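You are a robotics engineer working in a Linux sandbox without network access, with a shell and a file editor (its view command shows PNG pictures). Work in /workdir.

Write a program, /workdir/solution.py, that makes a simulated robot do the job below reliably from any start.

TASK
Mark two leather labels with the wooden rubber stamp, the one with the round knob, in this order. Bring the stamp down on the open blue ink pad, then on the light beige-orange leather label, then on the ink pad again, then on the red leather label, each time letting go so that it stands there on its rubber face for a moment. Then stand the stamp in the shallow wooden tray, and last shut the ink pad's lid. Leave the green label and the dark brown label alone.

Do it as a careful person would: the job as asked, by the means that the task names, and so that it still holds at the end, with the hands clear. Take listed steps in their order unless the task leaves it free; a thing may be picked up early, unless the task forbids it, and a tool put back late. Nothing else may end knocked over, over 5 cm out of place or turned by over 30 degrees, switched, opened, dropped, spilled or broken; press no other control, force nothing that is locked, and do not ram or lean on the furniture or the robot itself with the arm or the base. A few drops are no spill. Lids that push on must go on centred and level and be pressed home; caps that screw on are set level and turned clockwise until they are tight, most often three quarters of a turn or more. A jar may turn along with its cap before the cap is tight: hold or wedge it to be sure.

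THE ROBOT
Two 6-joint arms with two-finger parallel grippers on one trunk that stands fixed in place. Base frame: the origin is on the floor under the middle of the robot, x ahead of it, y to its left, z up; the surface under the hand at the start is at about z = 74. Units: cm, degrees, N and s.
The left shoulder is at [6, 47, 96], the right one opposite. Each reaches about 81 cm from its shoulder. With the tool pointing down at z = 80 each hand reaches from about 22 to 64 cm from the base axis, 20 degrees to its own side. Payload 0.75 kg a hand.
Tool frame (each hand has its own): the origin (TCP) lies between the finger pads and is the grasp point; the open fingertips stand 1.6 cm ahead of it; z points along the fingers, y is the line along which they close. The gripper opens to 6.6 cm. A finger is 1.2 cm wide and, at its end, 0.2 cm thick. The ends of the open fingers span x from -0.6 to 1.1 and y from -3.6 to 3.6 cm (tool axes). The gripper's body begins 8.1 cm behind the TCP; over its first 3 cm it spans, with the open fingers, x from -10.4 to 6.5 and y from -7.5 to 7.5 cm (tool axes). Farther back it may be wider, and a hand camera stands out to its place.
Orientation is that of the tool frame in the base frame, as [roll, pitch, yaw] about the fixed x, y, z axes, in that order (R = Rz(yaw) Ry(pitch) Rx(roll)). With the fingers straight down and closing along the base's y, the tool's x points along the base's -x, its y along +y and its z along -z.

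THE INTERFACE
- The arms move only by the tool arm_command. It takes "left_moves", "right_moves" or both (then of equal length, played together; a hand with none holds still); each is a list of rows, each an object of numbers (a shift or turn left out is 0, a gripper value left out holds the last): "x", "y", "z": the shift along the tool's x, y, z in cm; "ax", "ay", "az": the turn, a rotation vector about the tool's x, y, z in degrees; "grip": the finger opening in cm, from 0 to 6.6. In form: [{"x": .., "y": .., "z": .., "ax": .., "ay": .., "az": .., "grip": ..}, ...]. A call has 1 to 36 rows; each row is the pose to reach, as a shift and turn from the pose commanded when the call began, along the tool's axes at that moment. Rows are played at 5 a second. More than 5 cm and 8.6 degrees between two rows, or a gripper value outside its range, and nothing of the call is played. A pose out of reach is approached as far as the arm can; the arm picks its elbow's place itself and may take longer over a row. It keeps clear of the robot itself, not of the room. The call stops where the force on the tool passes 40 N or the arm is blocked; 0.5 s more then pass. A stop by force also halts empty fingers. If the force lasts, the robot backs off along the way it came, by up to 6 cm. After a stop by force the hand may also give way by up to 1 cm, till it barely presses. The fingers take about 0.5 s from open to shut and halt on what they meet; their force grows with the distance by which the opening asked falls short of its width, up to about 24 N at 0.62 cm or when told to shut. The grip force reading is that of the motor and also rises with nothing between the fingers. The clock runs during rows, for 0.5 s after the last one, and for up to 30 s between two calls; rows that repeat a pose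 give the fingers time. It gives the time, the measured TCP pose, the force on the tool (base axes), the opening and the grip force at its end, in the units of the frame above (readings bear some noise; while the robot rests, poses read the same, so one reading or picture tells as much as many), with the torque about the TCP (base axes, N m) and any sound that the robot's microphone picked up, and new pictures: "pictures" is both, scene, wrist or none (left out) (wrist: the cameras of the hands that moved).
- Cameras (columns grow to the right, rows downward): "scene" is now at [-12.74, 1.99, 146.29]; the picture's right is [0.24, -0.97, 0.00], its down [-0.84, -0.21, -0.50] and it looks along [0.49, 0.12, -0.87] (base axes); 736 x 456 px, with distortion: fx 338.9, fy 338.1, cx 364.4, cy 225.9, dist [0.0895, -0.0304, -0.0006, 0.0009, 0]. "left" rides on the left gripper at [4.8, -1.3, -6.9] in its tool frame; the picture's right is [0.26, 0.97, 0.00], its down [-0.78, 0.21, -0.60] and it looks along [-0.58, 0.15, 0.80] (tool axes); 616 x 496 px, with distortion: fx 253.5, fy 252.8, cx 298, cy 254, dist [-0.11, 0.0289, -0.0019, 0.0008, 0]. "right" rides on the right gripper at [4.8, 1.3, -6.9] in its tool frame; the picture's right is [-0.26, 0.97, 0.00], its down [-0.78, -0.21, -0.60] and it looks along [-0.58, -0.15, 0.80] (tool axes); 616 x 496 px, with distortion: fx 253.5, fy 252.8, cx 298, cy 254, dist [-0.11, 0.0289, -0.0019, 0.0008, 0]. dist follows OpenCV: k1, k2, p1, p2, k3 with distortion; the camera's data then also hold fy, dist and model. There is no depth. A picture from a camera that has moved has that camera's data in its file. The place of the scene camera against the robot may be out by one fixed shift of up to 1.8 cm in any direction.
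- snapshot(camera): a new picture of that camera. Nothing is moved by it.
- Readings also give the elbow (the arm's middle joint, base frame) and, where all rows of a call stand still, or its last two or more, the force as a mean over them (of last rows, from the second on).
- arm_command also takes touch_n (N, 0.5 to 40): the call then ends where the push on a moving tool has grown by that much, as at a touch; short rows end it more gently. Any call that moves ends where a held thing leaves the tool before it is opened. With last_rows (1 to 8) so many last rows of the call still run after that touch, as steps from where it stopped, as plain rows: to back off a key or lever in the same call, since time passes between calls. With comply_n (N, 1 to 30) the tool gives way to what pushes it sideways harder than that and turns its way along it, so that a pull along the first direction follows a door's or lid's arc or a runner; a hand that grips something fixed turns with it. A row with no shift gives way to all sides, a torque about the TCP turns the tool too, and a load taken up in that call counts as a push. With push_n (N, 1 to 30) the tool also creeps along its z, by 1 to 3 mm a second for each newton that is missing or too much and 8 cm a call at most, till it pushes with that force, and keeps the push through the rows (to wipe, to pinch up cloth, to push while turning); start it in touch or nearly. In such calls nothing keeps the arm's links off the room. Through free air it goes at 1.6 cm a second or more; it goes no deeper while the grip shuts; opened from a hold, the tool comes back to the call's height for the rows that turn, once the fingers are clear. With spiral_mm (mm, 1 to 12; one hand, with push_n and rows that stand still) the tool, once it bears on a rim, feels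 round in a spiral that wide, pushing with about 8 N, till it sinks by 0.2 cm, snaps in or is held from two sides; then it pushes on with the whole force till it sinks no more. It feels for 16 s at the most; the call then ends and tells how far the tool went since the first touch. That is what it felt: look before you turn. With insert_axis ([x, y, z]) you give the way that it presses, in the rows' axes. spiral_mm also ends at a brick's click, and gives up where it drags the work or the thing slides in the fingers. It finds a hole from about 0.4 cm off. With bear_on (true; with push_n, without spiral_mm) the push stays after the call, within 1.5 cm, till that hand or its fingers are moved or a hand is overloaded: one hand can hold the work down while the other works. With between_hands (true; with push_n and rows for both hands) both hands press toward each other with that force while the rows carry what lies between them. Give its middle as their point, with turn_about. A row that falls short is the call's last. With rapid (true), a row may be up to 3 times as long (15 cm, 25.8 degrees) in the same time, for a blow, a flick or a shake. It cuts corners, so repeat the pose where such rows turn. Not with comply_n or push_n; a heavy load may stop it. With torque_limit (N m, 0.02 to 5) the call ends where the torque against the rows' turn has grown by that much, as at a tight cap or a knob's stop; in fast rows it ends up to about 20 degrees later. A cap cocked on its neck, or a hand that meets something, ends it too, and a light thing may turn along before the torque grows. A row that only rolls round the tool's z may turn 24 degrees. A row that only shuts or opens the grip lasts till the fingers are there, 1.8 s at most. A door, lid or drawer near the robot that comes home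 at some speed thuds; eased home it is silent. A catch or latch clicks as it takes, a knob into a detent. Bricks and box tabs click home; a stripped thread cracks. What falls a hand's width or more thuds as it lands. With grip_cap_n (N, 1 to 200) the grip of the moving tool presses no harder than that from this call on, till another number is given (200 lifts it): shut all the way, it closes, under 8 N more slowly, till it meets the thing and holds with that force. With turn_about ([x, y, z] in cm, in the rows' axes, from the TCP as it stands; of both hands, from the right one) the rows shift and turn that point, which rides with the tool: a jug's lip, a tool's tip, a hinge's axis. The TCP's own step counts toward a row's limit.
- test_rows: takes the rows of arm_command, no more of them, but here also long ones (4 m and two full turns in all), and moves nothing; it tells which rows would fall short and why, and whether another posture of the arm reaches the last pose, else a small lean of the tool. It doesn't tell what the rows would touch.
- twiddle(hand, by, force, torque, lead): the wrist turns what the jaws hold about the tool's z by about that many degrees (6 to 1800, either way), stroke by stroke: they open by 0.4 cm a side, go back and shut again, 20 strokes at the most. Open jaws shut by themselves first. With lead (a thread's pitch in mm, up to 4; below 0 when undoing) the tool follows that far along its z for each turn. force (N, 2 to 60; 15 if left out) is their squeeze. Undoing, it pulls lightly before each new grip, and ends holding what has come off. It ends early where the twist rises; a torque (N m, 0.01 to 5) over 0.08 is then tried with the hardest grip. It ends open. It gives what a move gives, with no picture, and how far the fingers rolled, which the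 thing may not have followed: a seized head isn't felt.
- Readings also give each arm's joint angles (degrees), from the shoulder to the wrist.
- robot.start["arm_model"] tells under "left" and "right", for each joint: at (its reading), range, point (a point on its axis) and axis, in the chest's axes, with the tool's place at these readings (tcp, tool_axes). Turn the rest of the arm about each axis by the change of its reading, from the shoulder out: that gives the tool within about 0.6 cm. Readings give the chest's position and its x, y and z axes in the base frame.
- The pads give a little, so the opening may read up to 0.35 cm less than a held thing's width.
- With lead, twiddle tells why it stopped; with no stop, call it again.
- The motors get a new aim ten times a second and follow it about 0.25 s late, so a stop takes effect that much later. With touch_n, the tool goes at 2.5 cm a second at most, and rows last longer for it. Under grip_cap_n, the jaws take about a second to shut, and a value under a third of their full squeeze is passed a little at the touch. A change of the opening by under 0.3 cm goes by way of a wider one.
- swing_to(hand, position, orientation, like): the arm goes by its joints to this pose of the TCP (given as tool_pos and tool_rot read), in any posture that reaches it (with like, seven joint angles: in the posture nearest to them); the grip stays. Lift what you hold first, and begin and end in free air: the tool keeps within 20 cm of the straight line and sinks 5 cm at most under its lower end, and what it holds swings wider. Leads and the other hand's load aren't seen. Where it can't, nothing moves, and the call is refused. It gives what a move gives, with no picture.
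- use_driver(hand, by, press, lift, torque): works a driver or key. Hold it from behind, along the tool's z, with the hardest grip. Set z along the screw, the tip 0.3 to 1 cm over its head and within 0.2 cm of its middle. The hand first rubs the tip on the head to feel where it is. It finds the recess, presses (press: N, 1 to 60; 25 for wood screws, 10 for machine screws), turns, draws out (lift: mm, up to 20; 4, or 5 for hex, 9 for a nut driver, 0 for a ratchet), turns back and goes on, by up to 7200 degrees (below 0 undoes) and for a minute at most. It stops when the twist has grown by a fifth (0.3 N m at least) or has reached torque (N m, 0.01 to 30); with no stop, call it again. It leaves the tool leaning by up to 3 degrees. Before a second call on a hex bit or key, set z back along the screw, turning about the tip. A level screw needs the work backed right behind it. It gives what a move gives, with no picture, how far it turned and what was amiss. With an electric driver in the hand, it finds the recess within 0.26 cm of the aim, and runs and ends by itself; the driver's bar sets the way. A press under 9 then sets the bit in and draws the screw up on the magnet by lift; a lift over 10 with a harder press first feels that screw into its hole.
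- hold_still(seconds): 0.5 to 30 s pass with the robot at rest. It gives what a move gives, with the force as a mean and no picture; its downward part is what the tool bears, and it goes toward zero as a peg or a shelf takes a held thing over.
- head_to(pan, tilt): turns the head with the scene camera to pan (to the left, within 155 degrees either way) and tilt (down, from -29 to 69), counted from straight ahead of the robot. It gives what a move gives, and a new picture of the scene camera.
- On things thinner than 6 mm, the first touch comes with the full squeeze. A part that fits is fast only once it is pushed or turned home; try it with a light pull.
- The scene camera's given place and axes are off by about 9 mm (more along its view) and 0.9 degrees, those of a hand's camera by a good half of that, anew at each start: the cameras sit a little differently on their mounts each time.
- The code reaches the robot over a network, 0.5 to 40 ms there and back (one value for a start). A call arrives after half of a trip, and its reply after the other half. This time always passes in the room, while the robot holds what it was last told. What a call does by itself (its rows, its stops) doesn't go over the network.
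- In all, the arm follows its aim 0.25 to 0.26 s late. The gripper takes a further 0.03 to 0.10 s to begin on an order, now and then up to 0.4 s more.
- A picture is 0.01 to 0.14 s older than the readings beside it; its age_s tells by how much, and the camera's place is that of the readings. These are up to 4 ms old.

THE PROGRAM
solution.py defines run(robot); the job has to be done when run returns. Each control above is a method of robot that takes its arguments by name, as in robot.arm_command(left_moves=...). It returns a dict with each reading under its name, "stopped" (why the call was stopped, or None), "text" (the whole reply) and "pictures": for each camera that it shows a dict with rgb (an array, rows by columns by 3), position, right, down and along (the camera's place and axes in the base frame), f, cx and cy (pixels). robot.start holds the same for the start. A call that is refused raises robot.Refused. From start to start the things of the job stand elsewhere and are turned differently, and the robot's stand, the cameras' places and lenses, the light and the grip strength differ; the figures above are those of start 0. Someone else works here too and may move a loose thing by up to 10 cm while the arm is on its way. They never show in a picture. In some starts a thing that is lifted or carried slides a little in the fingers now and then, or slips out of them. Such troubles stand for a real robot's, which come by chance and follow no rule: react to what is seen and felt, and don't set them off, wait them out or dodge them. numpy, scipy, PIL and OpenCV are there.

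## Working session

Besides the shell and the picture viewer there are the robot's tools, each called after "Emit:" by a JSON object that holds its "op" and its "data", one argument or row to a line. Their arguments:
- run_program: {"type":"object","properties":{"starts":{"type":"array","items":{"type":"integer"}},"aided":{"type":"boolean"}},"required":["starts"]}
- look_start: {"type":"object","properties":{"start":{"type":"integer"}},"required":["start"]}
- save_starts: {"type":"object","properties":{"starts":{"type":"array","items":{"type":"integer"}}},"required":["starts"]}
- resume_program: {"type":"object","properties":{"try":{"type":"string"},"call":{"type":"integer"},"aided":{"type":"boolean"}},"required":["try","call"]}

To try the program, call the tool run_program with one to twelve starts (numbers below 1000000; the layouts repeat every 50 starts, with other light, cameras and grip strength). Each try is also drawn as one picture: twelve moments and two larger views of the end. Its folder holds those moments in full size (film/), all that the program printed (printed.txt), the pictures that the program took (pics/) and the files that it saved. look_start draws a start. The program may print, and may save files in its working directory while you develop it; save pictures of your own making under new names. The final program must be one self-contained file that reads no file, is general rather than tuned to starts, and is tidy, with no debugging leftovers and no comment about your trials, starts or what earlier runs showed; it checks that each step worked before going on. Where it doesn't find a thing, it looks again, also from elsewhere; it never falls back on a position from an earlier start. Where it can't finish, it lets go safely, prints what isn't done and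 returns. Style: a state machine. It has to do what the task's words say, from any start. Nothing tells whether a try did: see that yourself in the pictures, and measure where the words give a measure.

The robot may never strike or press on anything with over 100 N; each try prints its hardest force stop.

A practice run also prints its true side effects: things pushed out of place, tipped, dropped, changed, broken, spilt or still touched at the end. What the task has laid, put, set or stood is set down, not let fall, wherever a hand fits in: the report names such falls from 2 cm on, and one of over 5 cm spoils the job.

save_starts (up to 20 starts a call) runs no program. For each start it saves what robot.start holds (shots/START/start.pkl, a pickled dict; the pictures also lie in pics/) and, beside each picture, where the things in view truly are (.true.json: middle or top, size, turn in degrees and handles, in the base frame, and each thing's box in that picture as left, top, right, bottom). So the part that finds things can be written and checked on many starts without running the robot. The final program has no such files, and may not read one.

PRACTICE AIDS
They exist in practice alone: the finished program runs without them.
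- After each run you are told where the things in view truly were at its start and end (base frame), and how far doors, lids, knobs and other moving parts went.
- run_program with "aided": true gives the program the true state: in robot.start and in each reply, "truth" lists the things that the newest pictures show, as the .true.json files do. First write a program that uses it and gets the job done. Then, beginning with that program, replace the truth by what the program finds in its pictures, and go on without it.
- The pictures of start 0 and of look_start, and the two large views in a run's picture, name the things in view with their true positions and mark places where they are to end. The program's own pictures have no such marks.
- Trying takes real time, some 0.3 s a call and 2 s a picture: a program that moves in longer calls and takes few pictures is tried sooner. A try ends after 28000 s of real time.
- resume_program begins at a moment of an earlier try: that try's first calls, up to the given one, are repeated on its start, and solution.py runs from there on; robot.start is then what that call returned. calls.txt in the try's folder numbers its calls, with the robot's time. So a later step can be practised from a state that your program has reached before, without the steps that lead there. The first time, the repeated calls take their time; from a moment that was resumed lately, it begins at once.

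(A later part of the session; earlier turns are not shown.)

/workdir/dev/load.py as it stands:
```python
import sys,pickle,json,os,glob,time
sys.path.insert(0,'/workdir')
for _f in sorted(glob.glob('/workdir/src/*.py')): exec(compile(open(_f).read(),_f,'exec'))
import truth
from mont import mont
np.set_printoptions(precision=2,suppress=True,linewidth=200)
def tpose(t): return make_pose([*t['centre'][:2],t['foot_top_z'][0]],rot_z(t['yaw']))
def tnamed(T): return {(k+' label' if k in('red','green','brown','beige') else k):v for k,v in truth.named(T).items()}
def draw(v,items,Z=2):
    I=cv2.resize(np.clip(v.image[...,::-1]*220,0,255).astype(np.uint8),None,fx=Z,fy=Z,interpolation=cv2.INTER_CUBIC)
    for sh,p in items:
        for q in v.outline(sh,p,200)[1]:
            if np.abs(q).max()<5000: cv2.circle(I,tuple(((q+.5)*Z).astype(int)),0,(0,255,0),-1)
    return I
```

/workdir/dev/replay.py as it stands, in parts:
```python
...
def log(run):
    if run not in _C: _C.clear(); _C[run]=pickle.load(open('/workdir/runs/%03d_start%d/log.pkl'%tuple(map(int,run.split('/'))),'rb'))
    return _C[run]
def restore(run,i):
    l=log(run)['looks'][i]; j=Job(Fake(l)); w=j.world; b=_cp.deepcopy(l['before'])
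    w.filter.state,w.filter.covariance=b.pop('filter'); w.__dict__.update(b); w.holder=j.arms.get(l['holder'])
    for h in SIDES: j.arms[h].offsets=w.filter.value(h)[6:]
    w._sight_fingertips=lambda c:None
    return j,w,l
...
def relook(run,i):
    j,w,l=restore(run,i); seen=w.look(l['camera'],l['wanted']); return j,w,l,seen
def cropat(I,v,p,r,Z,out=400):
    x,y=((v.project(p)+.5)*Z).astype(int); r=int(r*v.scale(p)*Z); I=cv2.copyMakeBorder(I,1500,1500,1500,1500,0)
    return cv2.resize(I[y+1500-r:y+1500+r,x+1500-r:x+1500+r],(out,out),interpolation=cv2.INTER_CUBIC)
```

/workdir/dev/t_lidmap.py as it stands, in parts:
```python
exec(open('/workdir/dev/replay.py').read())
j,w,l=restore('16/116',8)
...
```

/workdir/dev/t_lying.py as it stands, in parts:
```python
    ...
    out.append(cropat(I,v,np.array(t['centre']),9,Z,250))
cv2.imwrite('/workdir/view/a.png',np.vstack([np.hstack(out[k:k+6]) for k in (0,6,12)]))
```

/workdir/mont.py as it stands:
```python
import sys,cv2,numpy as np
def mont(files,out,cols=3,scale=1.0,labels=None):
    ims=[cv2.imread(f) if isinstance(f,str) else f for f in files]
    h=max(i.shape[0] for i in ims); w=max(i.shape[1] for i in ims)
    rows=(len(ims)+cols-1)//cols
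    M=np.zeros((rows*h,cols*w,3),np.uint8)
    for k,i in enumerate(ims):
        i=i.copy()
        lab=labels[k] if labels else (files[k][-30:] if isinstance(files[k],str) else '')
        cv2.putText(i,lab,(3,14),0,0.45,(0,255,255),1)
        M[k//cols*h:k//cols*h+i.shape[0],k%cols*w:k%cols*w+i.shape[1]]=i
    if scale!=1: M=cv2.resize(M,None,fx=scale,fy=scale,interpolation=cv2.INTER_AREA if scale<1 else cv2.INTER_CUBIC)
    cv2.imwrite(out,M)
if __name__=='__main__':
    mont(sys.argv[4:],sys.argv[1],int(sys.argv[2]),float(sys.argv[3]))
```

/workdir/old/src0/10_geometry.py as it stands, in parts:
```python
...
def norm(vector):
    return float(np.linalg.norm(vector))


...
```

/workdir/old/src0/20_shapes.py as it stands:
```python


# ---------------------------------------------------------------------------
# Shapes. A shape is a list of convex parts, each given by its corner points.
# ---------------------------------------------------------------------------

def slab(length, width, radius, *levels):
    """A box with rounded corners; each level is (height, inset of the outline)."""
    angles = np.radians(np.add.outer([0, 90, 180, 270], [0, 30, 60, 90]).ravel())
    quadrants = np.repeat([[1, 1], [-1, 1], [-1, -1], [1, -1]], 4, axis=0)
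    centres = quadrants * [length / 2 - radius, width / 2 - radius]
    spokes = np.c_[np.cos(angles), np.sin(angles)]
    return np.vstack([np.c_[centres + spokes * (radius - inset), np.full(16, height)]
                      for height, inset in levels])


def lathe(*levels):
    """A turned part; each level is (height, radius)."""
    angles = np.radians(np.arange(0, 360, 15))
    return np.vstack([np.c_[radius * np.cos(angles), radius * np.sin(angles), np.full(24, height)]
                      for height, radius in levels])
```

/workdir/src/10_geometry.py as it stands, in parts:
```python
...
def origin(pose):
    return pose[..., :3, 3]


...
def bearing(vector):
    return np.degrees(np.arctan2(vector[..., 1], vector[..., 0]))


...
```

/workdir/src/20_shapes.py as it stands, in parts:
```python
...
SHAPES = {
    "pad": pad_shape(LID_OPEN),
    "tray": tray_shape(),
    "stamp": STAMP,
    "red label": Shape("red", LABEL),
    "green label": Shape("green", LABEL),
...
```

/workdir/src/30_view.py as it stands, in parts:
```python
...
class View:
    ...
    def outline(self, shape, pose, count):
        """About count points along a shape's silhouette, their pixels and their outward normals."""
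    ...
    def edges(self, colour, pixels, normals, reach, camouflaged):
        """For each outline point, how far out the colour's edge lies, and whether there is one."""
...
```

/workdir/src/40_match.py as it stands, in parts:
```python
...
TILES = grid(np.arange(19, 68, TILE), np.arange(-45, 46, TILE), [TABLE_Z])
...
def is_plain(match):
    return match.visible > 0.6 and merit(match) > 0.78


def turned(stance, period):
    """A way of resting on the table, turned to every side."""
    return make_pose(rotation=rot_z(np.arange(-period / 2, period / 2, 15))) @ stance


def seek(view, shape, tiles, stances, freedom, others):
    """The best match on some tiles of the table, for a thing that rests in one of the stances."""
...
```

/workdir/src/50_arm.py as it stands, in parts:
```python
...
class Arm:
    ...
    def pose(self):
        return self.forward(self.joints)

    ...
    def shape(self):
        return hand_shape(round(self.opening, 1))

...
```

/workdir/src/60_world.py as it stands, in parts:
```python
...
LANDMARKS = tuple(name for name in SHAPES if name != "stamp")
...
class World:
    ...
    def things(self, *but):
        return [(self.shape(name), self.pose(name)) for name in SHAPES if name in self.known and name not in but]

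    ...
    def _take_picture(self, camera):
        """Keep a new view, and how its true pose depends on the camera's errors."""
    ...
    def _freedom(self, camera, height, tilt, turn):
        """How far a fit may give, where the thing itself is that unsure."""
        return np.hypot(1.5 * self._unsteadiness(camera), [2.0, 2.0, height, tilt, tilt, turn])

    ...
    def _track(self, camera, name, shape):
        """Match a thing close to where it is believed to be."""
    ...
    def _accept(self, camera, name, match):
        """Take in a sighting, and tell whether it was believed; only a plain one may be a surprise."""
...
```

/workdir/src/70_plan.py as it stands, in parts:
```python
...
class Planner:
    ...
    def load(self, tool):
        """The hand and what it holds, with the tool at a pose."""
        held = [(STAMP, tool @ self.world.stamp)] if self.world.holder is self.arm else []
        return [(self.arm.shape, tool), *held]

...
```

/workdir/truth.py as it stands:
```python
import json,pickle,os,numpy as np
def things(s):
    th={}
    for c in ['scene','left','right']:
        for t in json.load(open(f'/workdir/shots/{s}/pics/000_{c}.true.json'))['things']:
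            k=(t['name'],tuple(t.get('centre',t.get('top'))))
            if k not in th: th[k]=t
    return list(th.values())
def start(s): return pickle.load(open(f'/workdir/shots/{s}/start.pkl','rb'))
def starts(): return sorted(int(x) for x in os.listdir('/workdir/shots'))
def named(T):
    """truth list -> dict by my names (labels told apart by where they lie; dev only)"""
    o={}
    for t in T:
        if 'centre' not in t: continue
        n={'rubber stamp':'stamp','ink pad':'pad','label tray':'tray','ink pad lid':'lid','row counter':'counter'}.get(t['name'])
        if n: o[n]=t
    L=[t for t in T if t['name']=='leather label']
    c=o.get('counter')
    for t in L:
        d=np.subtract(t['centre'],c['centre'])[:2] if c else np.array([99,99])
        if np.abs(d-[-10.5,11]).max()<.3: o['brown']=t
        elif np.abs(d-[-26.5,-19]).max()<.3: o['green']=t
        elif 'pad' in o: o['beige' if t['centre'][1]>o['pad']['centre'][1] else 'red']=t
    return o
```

```bash
cd /workdir && grep -h "lower dz" runs/026*/trace.txt | cut -c11-130; python - <<'E'
import pickle
G=pickle.load(open('/workdir/runs/026_start300010/log.pkl','rb'))
for i in list(range(190,197))+list(range(206,212)):
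    c,k,r=G['calls'][i]
    if c=='arm_command': print(i+1,r['left_tool_pos'],r['left_force'])
E
cat src/30_view.py; cat dev/replay.py
```

```text
dz [ 0.   -0.36 -0.44 -0.44 -0.42] Fz [4.0, 2.3, 7.6, 10.5, -4.1] end [-0.11 -0.06 -0.09]
dz [ 0.   -0.3  -0.38 -0.44 -0.43] Fz [5.3, 5.2, 11.4, 15.0, -4.0] end [-0.12 -0.08 -0.15]
dz [ 0.   -0.18 -0.21 -0.22 -0.2 ] Fz [4.6, 7.1, 11.3, 14.8, -1.9] end [-0.1  -0.08 -0.03]
dz [ 0.   -0.26 -0.28 -0.3  -0.28] Fz [5.9, 5.6, 10.5, 14.0, -2.0] end [ 0.12  0.13 -0.03]
dz [ 0.   -0.23 -0.26 -0.28 -0.25] Fz [9.1, 11.2, 17.7, 25.8, -3.9] end [0.16 0.02 0.01]
dz [ 0.   -0.23 -0.4  -0.4  -0.37] Fz [4.7, 5.8, 8.4, 10.5, 0.0] end [ 0.09  0.16 -0.05]
dz [ 0.   -0.36 -0.51 -0.55 -0.48] Fz [5.6, 6.4, 12.2, 21.5, -5.3] end [-0.01  0.1  -0.08]
dz [ 0.   -0.4  -0.44 -0.44 -0.39] Fz [5.7, 7.4, 12.5, 16.4, -0.9] end [ 0.04 -0.05 -0.05]
dz [ 0.   -0.14 -0.31 -0.34 -0.34 -0.33] Fz [4.4, 5.2, 10.8, 13.4, 14.7, -1.1] end [ 0.14 -0.17 -0.12]
dz [ 0.   -0.17 -0.21 -0.25 -0.17] Fz [6.1, 11.3, 19.7, 31.6, 3.4] end [ 0.24 -0.06  0.06]
dz [ 0.   -0.16 -0.2  -0.23 -0.21] Fz [5.6, 5.1, 13.4, 14.6, -0.5] end [ 0.13 -0.05 -0.12]
dz [ 0.   -0.23 -0.28 -0.29 -0.28] Fz [3.5, 5.1, 6.5, 9.1, -1.7] end [ 0.3  -0.12 -0.14]
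dz [ 0.   -0.26 -0.27 -0.3  -0.27] Fz [5.4, 7.4, 8.0, 14.2, -1.6] end [ 0.14 -0.09 -0.01]
dz [ 0.   -0.13 -0.15 -0.16 -0.15] Fz [4.7, 6.2, 7.4, 13.0, -1.4] end [0.07 0.01 0.02]
dz [ 0.   -0.2  -0.21 -0.23 -0.17] Fz [7.2, 8.4, 13.5, 17.9, -7.6] end [ 0.27 -0.09  0.07]
dz [ 0.   -0.24 -0.28 -0.3  -0.2 ] Fz [2.9, 5.1, 12.1, 14.1, -4.2] end [-0.04 -0.    0.1 ]
dz [ 0.   -0.31 -0.34 -0.34 -0.34] Fz [6.0, 5.2, 14.2, 17.4, -3.6] end [ 0.03  0.   -0.11]
dz [ 0.   -0.3  -0.43 -0.48 -0.46] Fz [5.6, 5.3, 7.2, 12.5, -2.7] end [ 0.12 -0.16 -0.09]
dz [ 0.   -0.15 -0.24 -0.31 -0.23] Fz [3.5, 3.3, 4.9, 11.5, -1.6] end [0.11 0.31 0.01]
dz [ 0.   -0.18 -0.2  -0.24 -0.23] Fz [6.6, 11.0, 14.2, 20.4, -9.6] end [ 0.15 -0.16  0.02]
dz [ 0.   -0.01 -0.03 -0.05 -0.04] Fz [3.3, 6.1, 7.5, 7.7, -2.1] end [0.1  0.15 0.02]
dz [ 0.   -0.28 -0.29 -0.3  -0.26] Fz [6.7, 9.1, 14.5, 18.6, -2.5] end [-0.02 -0.08 -0.09]
dz [ 0.   -0.32 -0.39 -0.41 -0.36] Fz [5.7, 5.9, 9.9, 15.4, -3.1] end [ 0.05 -0.15 -0.08]
dz [ 0.   -0.14 -0.24 -0.39 -0.44 -0.46 -0.27] Fz [2.9, 3.9, 5.0, 8.7, 11.0, 12.5, 0.1] end [ 0.25 -0.29 -0.01]
dz [ 0.   -0.22 -0.26 -0.28 -0.23] Fz [6.1, 8.9, 17.1, 22.6, -5.8] end [-0.    0.04 -0.07]
dz [ 0.   -0.03 -0.1  -0.13  0.07] Fz [1.9, 4.4, 8.0, 11.1, -0.2] end [0.32 0.28 0.22]
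dz [ 0.   -0.25 -0.33 -0.33 -0.33] Fz [5.3, 4.8, 10.9, 13.0, -1.3] end [ 0.03  0.03 -0.03]
dz [ 0.   -0.22 -0.37 -0.38 -0.36] Fz [4.3, 4.4, 10.2, 11.7, -1.2] end [ 0.08 -0.07 -0.11]
dz [ 0.   -0.16 -0.27 -0.29 -0.27] Fz [3.8, 5.6, 8.5, 13.1, -1.0] end [ 0.17  0.03 -0.03]
dz [ 0.   -0.26 -0.26 -0.25 -0.22] Fz [5.2, 5.8, 7.5, 6.9, -0.4] end [0.2  0.12 0.17]
dz [ 0.   -0.03 -0.04 -0.07  0.32] Fz [3.1, 4.6, 8.1, 13.1, 0.0] end [0.14 0.26 0.19]
dz [ 0.   -0.14 -0.15 -0.16 -0.03] Fz [4.5, 6.8, 11.0, 14.5, -1.9] end [ 0.39 -0.27  0.13]
dz [ 0.   -0.32 -0.35 -0.35 -0.32] Fz [5.0, 4.5, 12.3, 10.5, -3.4] end [ 0.1  -0.03 -0.05]
dz [ 0.   -0.32 -0.34 -0.36 -0.32] Fz [5.5, 6.1, 12.9, 14.3, -2.8] end [-0.22 -0.01 -0.07]
dz [ 0.   -0.15 -0.17 -0.18 -0.16] Fz [5.1, 7.6, 9.6, 9.7, 0.5] end [ 0.08  0.03 -0.01]
dz [ 0.   -0.01 -0.26 -0.45 -0.54 -0.54 -0.52] Fz [2.3, 3.8, 3.9, 3.9, 7.0, 8.8, -1.5] end [ 0.13  0.19 -0.1 ]
dz [ 0.   -0.24 -0.26 -0.26 -0.26] Fz [5.7, 7.5, 13.7, 14.8, -1.8] end [-0.02 -0.03 -0.03]
dz [ 0.   -0.32 -0.58 -0.6  -0.59 -0.15] Fz [5.2, 5.0, 4.8, 9.4, 12.4, -1.7] end [ 0.36 -0.28  0.27]
dz [ 0.   -0.18 -0.21 -0.2   0.16] Fz [4.2, 5.4, 7.3, 9.7, 0.0] end [0.17 0.1  0.36]
dz [ 0.   -0.04 -0.03 -0.04 -0.03] Fz [11.0, 14.7, 19.3, 22.5, -0.8] end [ 0.09 -0.21 -0.04]
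191 [26.56, 34.06, 77.94] [-6.8, 4.9, 6.2]
193 [27.06, 33.53, 78.57] [-0.1, 0.4, -9.6]
194 [26.6, 33.95, 77.67] [0.5, -1.2, 26.2]
195 [26.59, 34.0, 77.62] [4.3, -7.9, 36.3]
196 [26.57, 34.04, 77.68] [-0.6, -0.2, 5.3]
207 [26.95, 33.44, 78.52] [-6.6, 4.5, 6.5]
208 [26.61, 33.75, 77.69] [2.9, -8.0, 17.3]
209 [26.62, 33.78, 77.65] [4.3, -7.1, 27.9]
210 [26.65, 33.83, 77.63] [4.5, -8.3, 38.2]
211 [26.62, 33.81, 77.71] [-0.7, 0.2, 4.3]
# ---------------------------------------------------------------------------
# Pictures
# ---------------------------------------------------------------------------

HUES = {  # middle hue, spread of the hue, least saturation
    "wood": (31.0, 7.5, 0.28), "brown": (18.0, 5.0, 0.28), "red": (3.0, 8.0, 0.38),
    "green": (110.0, 40.0, 0.13), "pink": (-6.0, 10.0, 0.14),
}


def sample(image, pixels, outside=0.0):
    """The image's values at pixels (rows x columns x 2), interpolated."""
    return cv2.remap(image, pixels.astype(np.float32), None, cv2.INTER_LINEAR,
                     borderMode=cv2.BORDER_CONSTANT, borderValue=outside)


def camera_pose(picture):
    axes = np.array([picture["right"], picture["down"], picture["along"]]).T
    return make_pose(picture["position"], Rotation.from_matrix(axes).as_matrix())


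class View:
    """One picture: its lens, its pose, and where it shows which colour."""

    def __init__(self, picture):
        self.pose = camera_pose(picture)
        self.focal = np.array([picture["f"], picture.get("fy", picture["f"])])
        self.centre = np.array([picture["cx"], picture["cy"]])
        self.distortion = picture.get("dist", np.zeros(5))
        rgb = np.asarray(picture["rgb"], np.float32)
        self.size = np.array(rgb.shape[1::-1])
        self.image = rgb / self._table_white(rgb)
        self.shading = np.log(cv2.GaussianBlur(self.image.mean(axis=2), (0, 0), 0.7) + 0.05)
        self.colours = self._colour_maps()

    def _table_white(self, rgb):
        pixels = self.project(grid(range(22, 64), range(-40, 50), [TABLE_Z]))
        pixels = pixels[self.shows(pixels)]
        values = sample(rgb, pixels[None])[0] if len(pixels) > 200 else rgb[::4, ::4].reshape(-1, 3)
        level = values.min(axis=1)
        bright = values[level >= 0.75 * np.percentile(level, 95)]
        unclipped = bright[bright.max(axis=1) < 252]
        cast = np.median(unclipped if len(unclipped) > 20 else bright, axis=0) + 1
        return (cast / cast.mean() * (np.median(bright) + 1)).astype(np.float32)

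    def _colour_maps(self):
        smooth = cv2.GaussianBlur(self.image, (0, 0), 0.7)
        hue, saturation, value = cv2.split(cv2.cvtColor(smooth, cv2.COLOR_RGB2HSV))
        chroma = saturation * value
        maps = {name: (ramp(np.abs(wrap(hue - middle)), 1.2 * spread, 0.8 * spread)
                       * ramp(saturation, least - 0.04, least + 0.04) * ramp(chroma, 0.035, 0.065))
                for name, (middle, spread, least) in HUES.items()}
        bluish = ramp((smooth[..., 2] - smooth[..., 0]) / (value + 0.05), 0.09, 0.15)
        maps["blue"] = bluish * ramp(hue, 188, 196)
        maps["black"] = ramp(value, 0.44, 0.36) * ramp(chroma, 0.065, 0.035) * (1 - bluish)
        maps["white"] = ramp(value, 0.5, 0.6) * ramp(saturation, 0.12, 0.08)
        maps["dark"] = np.maximum(maps["black"], ramp(value, 0.3, 0.24))
        maps["wood or rubber"] = np.minimum(sum(maps[name] for name in ("wood", "brown", "red", "blue")), 1)
        return maps

    def rays(self, points):
        """Where points lie in the picture of an ideal lens of unit focal length."""
        local = (points - origin(self.pose)) @ self.pose[:3, :3]
        return local[..., :2] / np.maximum(local[..., 2:], 0.05)

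    def project(self, points):
        k1, k2, p1, p2 = self.distortion[:4]
        rays = self.rays(points)
        x, y = rays[..., 0], rays[..., 1]
        r2 = np.minimum(x * x + y * y, 3.5)
        gain = 1 + k1 * r2 + k2 * r2 * r2 + np.clip(2 * (p1 * y + p2 * x), -0.1, 0.1)
        return np.stack([x * gain + p2 * r2, y * gain + p1 * r2], -1) * self.focal + self.centre

    def shows(self, pixels, margin=4):
        return np.all((pixels >= margin) & (pixels < self.size - margin), axis=-1)

    def colour_at(self, colour, points):
        return sample(self.colours[colour], self.project(points)[None])[0]

    def scale(self, point):
        """Pixels per cm at a point."""
        return self.focal[0] / max((point - origin(self.pose)) @ self.pose[:3, 2], 3.0)

    def outline(self, shape, pose, count):
        """About count points along a shape's silhouette, their pixels and their outward normals."""
        hulls = []
        for part in shape.outlined:
            rays = self.rays(apply(pose, part))
            order = cv2.convexHull(rays.astype(np.float32), returnPoints=False)[:, 0]
            sides = np.roll(rays[order], -1, axis=0) - rays[order]
            lengths = norm(sides, axis=1) + 1e-9
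            hulls.append((part[order], rays[order], sides[:, ::-1] * [1, -1] / lengths[:, None], lengths))
        spacing = sum(hull[3].sum() for hull in hulls) / count
        points, tangents = [], []
        for hull in hulls:
            corners, _, outward, lengths = hull
            marks = np.interp(np.arange(spacing / 2, lengths.sum() - 1e-9, spacing),
                              np.r_[0, np.cumsum(lengths)], np.arange(len(lengths) + 1))
            side = marks.astype(int)
            along = corners[(side + 1) % len(corners)] - corners[side]
            spots = corners[side] + along * (marks - side)[:, None]
            rays = self.rays(apply(pose, spots)) + np.multiply.outer([0, 4 / self.focal[0]], outward[side])
            free = shape.telling(spots)
            for other in hulls:
                if other is not hull:
                    beyond = rays @ other[2].T - np.sum(other[1] * other[2], axis=1)
                    free &= np.all(beyond.max(axis=2) > 0.25 * spacing, axis=0)
            points.append(spots[free])
            tangents.append(along[free])
        points, tangents = np.vstack(points), np.vstack(tangents)
        pixels = self.project(apply(pose, points))
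        step = self.project(apply(pose, points + 0.01 * tangents)) - pixels
        return points, pixels, step[:, ::-1] * [1, -1] / (norm(step, axis=1, keepdims=True) + 1e-12)

    def in_sight(self, points, others):
        """Which points lie in the picture and behind none of the other (shape, pose) pairs."""
        clear = self.shows(self.project(points))
        for shape, pose in others:
            clear &= ~shape.hides(pose, origin(self.pose), points)
        return clear

    def camouflaged(self, shape, points, others):
        """Which of a shape's points are seen against another thing of the same colour."""
        eye, alike = origin(self.pose), np.zeros(len(points), bool)
        for other, pose in others:
            if other.colour == shape.colour or shape is FALLEN_STAMP:
                alike |= other.hides(pose, eye, eye + 10 * (points - eye), margin=0.7)
        return alike

    def edges(self, colour, pixels, normals, reach, camouflaged):
        """For each outline point, how far out the colour's edge lies, and whether there is one."""
        steps = np.arange(-reach - 5, reach + 3.1, 0.5)
        lines = pixels[:, None] + normals[:, None] * steps[:, None]
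        shade = sample(self.image, lines)
        own = sample(self.colours[colour], lines)
        blocked = np.maximum(own * ~camouflaged[:, None], sample(self.colours["black"], lines, outside=1.0))
        middle = np.arange(10, len(steps) - 6)
        slope = np.zeros(own.shape)
        slope[:, 1:-1] = norm(shade[:, 2:] - shade[:, :-2], axis=2)
        slope = cv2.GaussianBlur(slope, (5, 1), 1.0)
        inner = np.max([own[:, middle - k] for k in (3, 6, 10)], axis=0)
        outer = 1 - np.mean([blocked[:, middle + k] for k in (4, 6)], axis=0)
        peak = (slope[:, middle] >= slope[:, middle - 1]) & (slope[:, middle] > slope[:, middle + 1])
        quality = slope[:, middle] * peak * (inner > 0.5) * (outer > 0.5)
        best = np.argmax(quality * (1 - 0.5 * (steps[middle] / reach) ** 2), axis=1)
        rows = np.arange(len(pixels))
        before, top, after = (slope[rows, middle[best] + k] for k in (-1, 0, 1))
        fine = np.clip(0.25 * (after - before) / (2 * top - before - after + 1e-9), -0.5, 0.5)
        return steps[middle[best]] + fine, quality[rows, best] > 0.005 + 0.03 * norm(shade[rows, middle[best]], axis=1)


exec(open('/workdir/dev/load.py').read())
import copy as _cp
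class Fake:
    Refused=KeyError
    def __init__(s,l): s.start=l['readings']; s.l=l
    def snapshot(s,camera): return {'pictures':{camera:dict(s.l['picture'],rgb=cv2.imdecode(s.l['picture']['rgb'],1))}}
_C={}
def log(run):
    if run not in _C: _C.clear(); _C[run]=pickle.load(open('/workdir/runs/%03d_start%d/log.pkl'%tuple(map(int,run.split('/'))),'rb'))
    return _C[run]
def restore(run,i):
    l=log(run)['looks'][i]; j=Job(Fake(l)); w=j.world; b=_cp.deepcopy(l['before'])
    w.filter.state,w.filter.covariance=b.pop('filter'); w.__dict__.update(b); w.holder=j.arms.get(l['holder'])
    for h in SIDES: j.arms[h].offsets=w.filter.value(h)[6:]
    w._sight_fingertips=lambda c:None
    return j,w,l
def _note(fn, tag):
    def g(self, camera, name, *a, **k):
        m = fn(self, camera, name, *a, **k); self.last=getattr(self,'last',{}); self.last[tag+name]=m
        if m.visible > .25 or tag: self.notes=getattr(self,'notes','')+(f" {tag}{name[:2]}{m.visible*9.9:.0f}/{m.support*100:.0f}")
        return m
    return g
World._track = _note(World._track, ''); World._seek = _note(World._seek, 'S:')
def relook(run,i):
    j,w,l=restore(run,i); seen=w.look(l['camera'],l['wanted']); return j,w,l,seen
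def cropat(I,v,p,r,Z,out=400):
    x,y=((v.project(p)+.5)*Z).astype(int); r=int(r*v.scale(p)*Z); I=cv2.copyMakeBorder(I,1500,1500,1500,1500,0)
    return cv2.resize(I[y+1500-r:y+1500+r,x+1500-r:x+1500+r],(out,out),interpolation=cv2.INTER_CUBIC)
```

```bash
cd /workdir && export OMP_NUM_THREADS=1 OPENBLAS_NUM_THREADS=1 && cat > dev/t_tray2.py <<'E'
exec(open('/workdir/dev/replay.py').read())
j,w,l,seen=relook('26/300010',0); print(w.notes); m=w.last['S:tray']; v=w.views['scene']; print(origin(m.pose),bearing(m.pose[:,0]))
Z=8; I=cv2.resize(np.clip(v.image[...,::-1]*220,0,255).astype(np.uint8),None,fx=Z,fy=Z,interpolation=cv2.INTER_CUBIC)
pts,px,nr=v.outline(SHAPES['tray'],m.pose,130); off,fd=v.edges('wood',px,nr,2.5,np.zeros(len(px),bool))
for p,n,o,f in zip(px,nr,off,fd):
    cv2.circle(I,tuple(((p+.5)*Z).astype(int)),2,(0,255,0) if f else (255,0,255),-1)
    if f: cv2.circle(I,tuple(((p+n*o+.5)*Z).astype(int)),2,(255,0,0),-1)
W=cv2.resize((np.dstack([v.colours['wood'],v.colours['black'],v.colours['dark']])*255).astype(np.uint8),None,fx=Z,fy=Z,interpolation=cv2.INTER_NEAREST)
cv2.imwrite('view/a.png',np.hstack([cropat(X,v,origin(m.pose),11,Z,640) for X in (I,W)]))
E
python dev/t_tray2.py; sed -n 1,50p src/20_shapes.py; ls shots | wc -l; cat dev/t_world.py | head -40
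```

```text
 S:pa10/99 S:tr10/72 S:st10/100 S:re10/100 S:gr0/0 S:br10/100 S:be10/100 S:ro10/63
[27.28 33.74 73.4 ] -88.63360684944585
# ---------------------------------------------------------------------------
# Shapes. A thing's origin is the middle of its foot, and its x is its long way.
# ---------------------------------------------------------------------------

class Shape:
    """A colour and a form made of convex parts, each given by its corner points.

    The function `telling` picks the points whose outline can be trusted to show that colour.
    The outline of a hollow thing is that of its `envelope`.
    """

    def __init__(self, colour, *parts, telling=lambda points: np.ones(len(points), bool), envelope=None):
        hulls = [ConvexHull(part) for part in parts]
        self.colour, self.telling = colour, telling
        self.parts = [hull.points[hull.vertices] for hull in hulls]
        self.planes = [np.unique(hull.equations.round(4), axis=0) for hull in hulls]
        self.outlined = self.parts if envelope is None else [envelope]
        corners = np.vstack(self.outlined)
        self.middle = (corners.min(axis=0) + corners.max(axis=0)) / 2
        self.grain = max(0.4, 0.11 * norm(corners - self.middle, axis=1).max())
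        self.flat = self.middle[2] < 1.5

    def hides(self, pose, eye, points, margin=0.1):
        """Which points the shape hides from an eye."""
        eye, points = apply(inv(pose), eye), apply(inv(pose), points)
        hidden = np.zeros(len(points), bool)
        for planes in self.planes:
            rate = (points - eye) @ planes[:, :3].T + 1e-9
            crossing = (margin - planes[:, :3] @ eye - planes[:, 3]) / rate
            enters = np.where(rate < 0, crossing, 0.0).max(axis=1)
            leaves = np.where(rate > 0, crossing, 0.995).min(axis=1)
            hidden |= (0 < enters) & (enters < leaves)
        return hidden


def slab(length, width, radius, *levels):
    """A box with rounded corners; each level is (height, inset of the outline)."""
    angles = np.radians(np.add.outer([0, 90, 180, 270], [0, 30, 60, 90]).ravel())
    quadrants = np.repeat([[1, 1], [-1, 1], [-1, -1], [1, -1]], 4, axis=0)
    centres = quadrants * [length / 2 - radius, width / 2 - radius]
    spokes = np.c_[np.cos(angles), np.sin(angles)]
    return np.vstack([np.c_[centres + spokes * (radius - inset), np.full(16, height)]
                      for height, inset in levels])


def lathe(*levels):
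    """A turned part; each level is (height, radius)."""
    angles = np.radians(np.arange(0, 360, 15))
    return np.vstack([np.c_[radius * np.cos(angles), radius * np.sin(angles), np.full(24, height)]
                      for height, radius in levels])
38
exec(open('/workdir/dev/load.py').read())
class Fake:
    Refused=KeyError
    def __init__(s,d): s.start=d
    def snapshot(s,camera): return {'pictures':{camera:s.start['pictures'][camera]}}
def make(s):
    j=Job(Fake(truth.start(s))); w=j.world; seen=[]
    for c in CAMERAS: seen.append(''.join(n[:2] for n in sorted(w.look(c,set(SHAPES)-w.known))))
    return j,seen
if __name__=='__main__':
  for s in map(int,sys.argv[1:]) if sys.argv[1:] else truth.starts():
    t0=time.time(); j,seen=make(s); w=j.world; N=tnamed(truth.things(s)); line=f'{s:2d} {seen}'.ljust(52)
    for k in SHAPES:
        if k in w.known and k in N:
            df=difference(w.pose(k),tpose(N[k])); line+=f' {k[:2]} {norm(df[:3]):.1f},{wrap(df[5],180):2.0f}'
        else: line+=f' {k[:2]} {"?" if k in w.known else "-"}     '
    print(line,*[w.filter.value(h)[:3].round(1) for h in SIDES],f'{time.time()-t0:.1f}s',flush=True)
    mont([draw(w.views[c],w.things(),1) for c in CAMERAS],f'view/w{s}.png',3,1,CAMERAS)
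```

View /workdir/view/a.png

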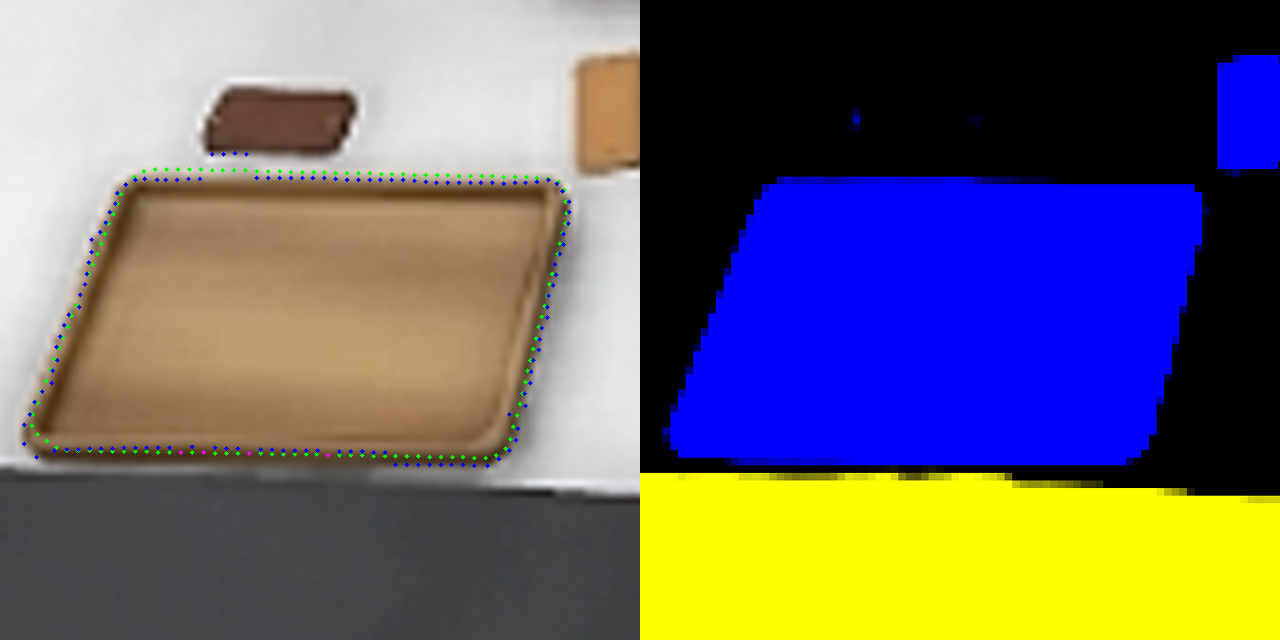

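```bash
cd /workdir && export OMP_NUM_THREADS=1 OPENBLAS_NUM_THREADS=1 && cat dev/load.py | head -30; cat > dev/t_false2.py <<'E'
# best false match of every job thing (seek away from its true place), and the true match, in the first looks and some later ones
exec(open('/workdir/dev/replay.py').read())
import glob
runs=[d.split('/')[-1] for d in sorted(glob.glob('/workdir/runs/02[2456]*'))]
runs=[f"{int(r[:3])}/{r.split('start')[1]}" for r in runs][int(sys.argv[1])::2]
out=[]
for run in runs:
    L=log(run)['looks']; true={n:L[-1]['poses'][n] for n in ('tray','red label','beige label')}; true['pad']=L[8]['poses']['pad']; true['stamp']=L[4]['poses']['stamp']
    for i in (0,1,2,3,4):
        j,w,l=restore(run,i); cam=l['camera']
        if run=='26/300010': w.known.discard('tray')
        w._take_picture(cam)
        for name in LANDMARKS:
            if name in w.known and is_plain(m:=w._track(cam,name,w.shape(name))): w._accept(cam,name,m)
        v=w.views[cam]; firm=w._freedom(cam,.3,.7,15)
        for n,p in true.items():
            far=norm((TILES-origin(p))[:,:2],axis=1)
            st=turned(np.eye(4),360 if n=='pad' else 180)
            f=seek(v,SHAPES[n],TILES[far>(16 if n in('tray','pad') else 8)],st,firm,w.things(n)); t=seek(v,SHAPES[n],TILES[far<8],st,firm,w.things(n))
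            out.append((run,i,cam,n,f.visible,f.support,None if f.pose is None else origin(f.pose).round(0),t.visible,t.support))
pickle.dump(out,open(f'/tmp/false_{sys.argv[2]}_{sys.argv[1]}.pkl','wb'))
E
cat > dev/s_false2.py <<'E'
import pickle,sys,numpy as np
O=sum((pickle.load(open(f'/tmp/false_{sys.argv[1]}_{k}.pkl','rb')) for k in (0,1)),[])
for n in ('tray','pad','stamp','red label','beige label'):
    R=[o for o in O if o[3]==n]; print(n)
    print('  false:',*[f"{o[0]}:{o[1]} {o[4]:.2f}/{o[5]:.2f}={o[5]*o[4]**.3:.2f} {o[6][:2]};" for o in sorted(R,key=lambda o:-o[5]*o[4]**.3*(o[4]>.5))[:5] if o[6] is not None])
    print('  true in look 3:',*[f"{o[0]} {o[7]:.2f}/{o[8]:.2f};" for o in sorted([o for o in R if o[1]==3],key=lambda o:o[8]*o[7]**.3)[:6]])
E
(python dev/t_false2.py 0 a & python dev/t_false2.py 1 a; wait); python dev/s_false2.py a
```

```text
import sys,pickle,json,os,glob,time
sys.path.insert(0,'/workdir')
for _f in sorted(glob.glob('/workdir/src/*.py')): exec(compile(open(_f).read(),_f,'exec'))
import truth
from mont import mont
np.set_printoptions(precision=2,suppress=True,linewidth=200)
def tpose(t): return make_pose([*t['centre'][:2],t['foot_top_z'][0]],rot_z(t['yaw']))
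def tnamed(T): return {(k+' label' if k in('red','green','brown','beige') else k):v for k,v in truth.named(T).items()}
def draw(v,items,Z=2):
    I=cv2.resize(np.clip(v.image[...,::-1]*220,0,255).astype(np.uint8),None,fx=Z,fy=Z,interpolation=cv2.INTER_CUBIC)
    for sh,p in items:
        for q in v.outline(sh,p,200)[1]:
            if np.abs(q).max()<5000: cv2.circle(I,tuple(((q+.5)*Z).astype(int)),0,(0,255,0),-1)
    return I
tray
  false: 24/5263:0 1.00/0.85=0.85 [69. 16.]; 26/300010:1 0.65/0.90=0.79 [65. 24.]; 22/202:0 0.94/0.79=0.77 [66. 16.]; 24/5271:0 1.00/0.76=0.76 [68. 22.]; 22/236:1 0.99/0.74=0.73 [68. 24.];
  true in look 3: 22/202 1.00/0.72; 22/210 1.00/0.74; 26/300002 0.97/0.79; 22/205 0.87/0.82; 26/300010 0.85/0.85; 25/71023 0.86/0.87;
pad
  false: 25/71026:0 0.52/0.65=0.54 [ 63. -43.]; 22/204:0 0.51/0.64=0.52 [ 63. -41.]; 24/5261:3 0.73/0.52=0.47 [ 58. -37.]; 25/71031:0 0.68/0.52=0.46 [ 65. -44.]; 25/71023:0 0.54/0.55=0.46 [ 66. -49.];
  true in look 3: 25/71027 1.00/0.67; 26/71027 1.00/0.69; 25/71026 1.00/0.84; 26/300035 1.00/0.87; 25/71033 1.00/0.88; 25/71028 1.00/0.88;
stamp
  false: 25/71028:3 0.77/0.70=0.65 [31. 26.]; 25/71027:3 0.79/0.68=0.64 [38. 20.]; 25/71025:3 0.80/0.68=0.64 [38. 24.]; 25/71028:1 0.96/0.64=0.63 [36. 17.]; 26/71027:3 0.79/0.67=0.63 [38. 20.];
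  true in look 3: 22/205 1.00/0.79; 25/71026 1.00/0.93; 24/5266 1.00/0.96; 24/5264 1.00/0.97; 22/201 1.00/0.98; 26/300037 1.00/0.99;
red label
  false: 22/201:3 0.84/0.77=0.73 [63. 48.]; 25/71023:0 0.98/0.70=0.70 [62. 49.]; 22/209:3 0.86/0.71=0.68 [66. 48.]; 25/71023:3 0.95/0.69=0.68 [60. 49.]; 25/71024:0 0.98/0.68=0.68 [66. 46.];
  true in look 3: 22/202 1.00/0.98; 24/5263 1.00/0.99; 22/200 1.00/1.00; 22/204 1.00/1.00; 22/206 1.00/1.00; 22/209 1.00/1.00;
beige label
  false: 22/205:4 1.00/0.85=0.85 [58.  8.]; 26/300002:4 0.89/0.84=0.81 [59. 12.]; 26/5267:4 0.51/0.98=0.80 [ 33. -24.]; 25/71034:3 0.55/0.96=0.80 [35. -6.]; 22/204:3 0.52/0.97=0.80 [ 30. -18.];
  true in look 3: 25/71034 0.39/0.82; 24/5272 0.78/0.98; 24/5257 0.76/1.00; 26/5257 0.76/1.00; 22/204 0.82/1.00; 25/71029 1.00/0.97;
```

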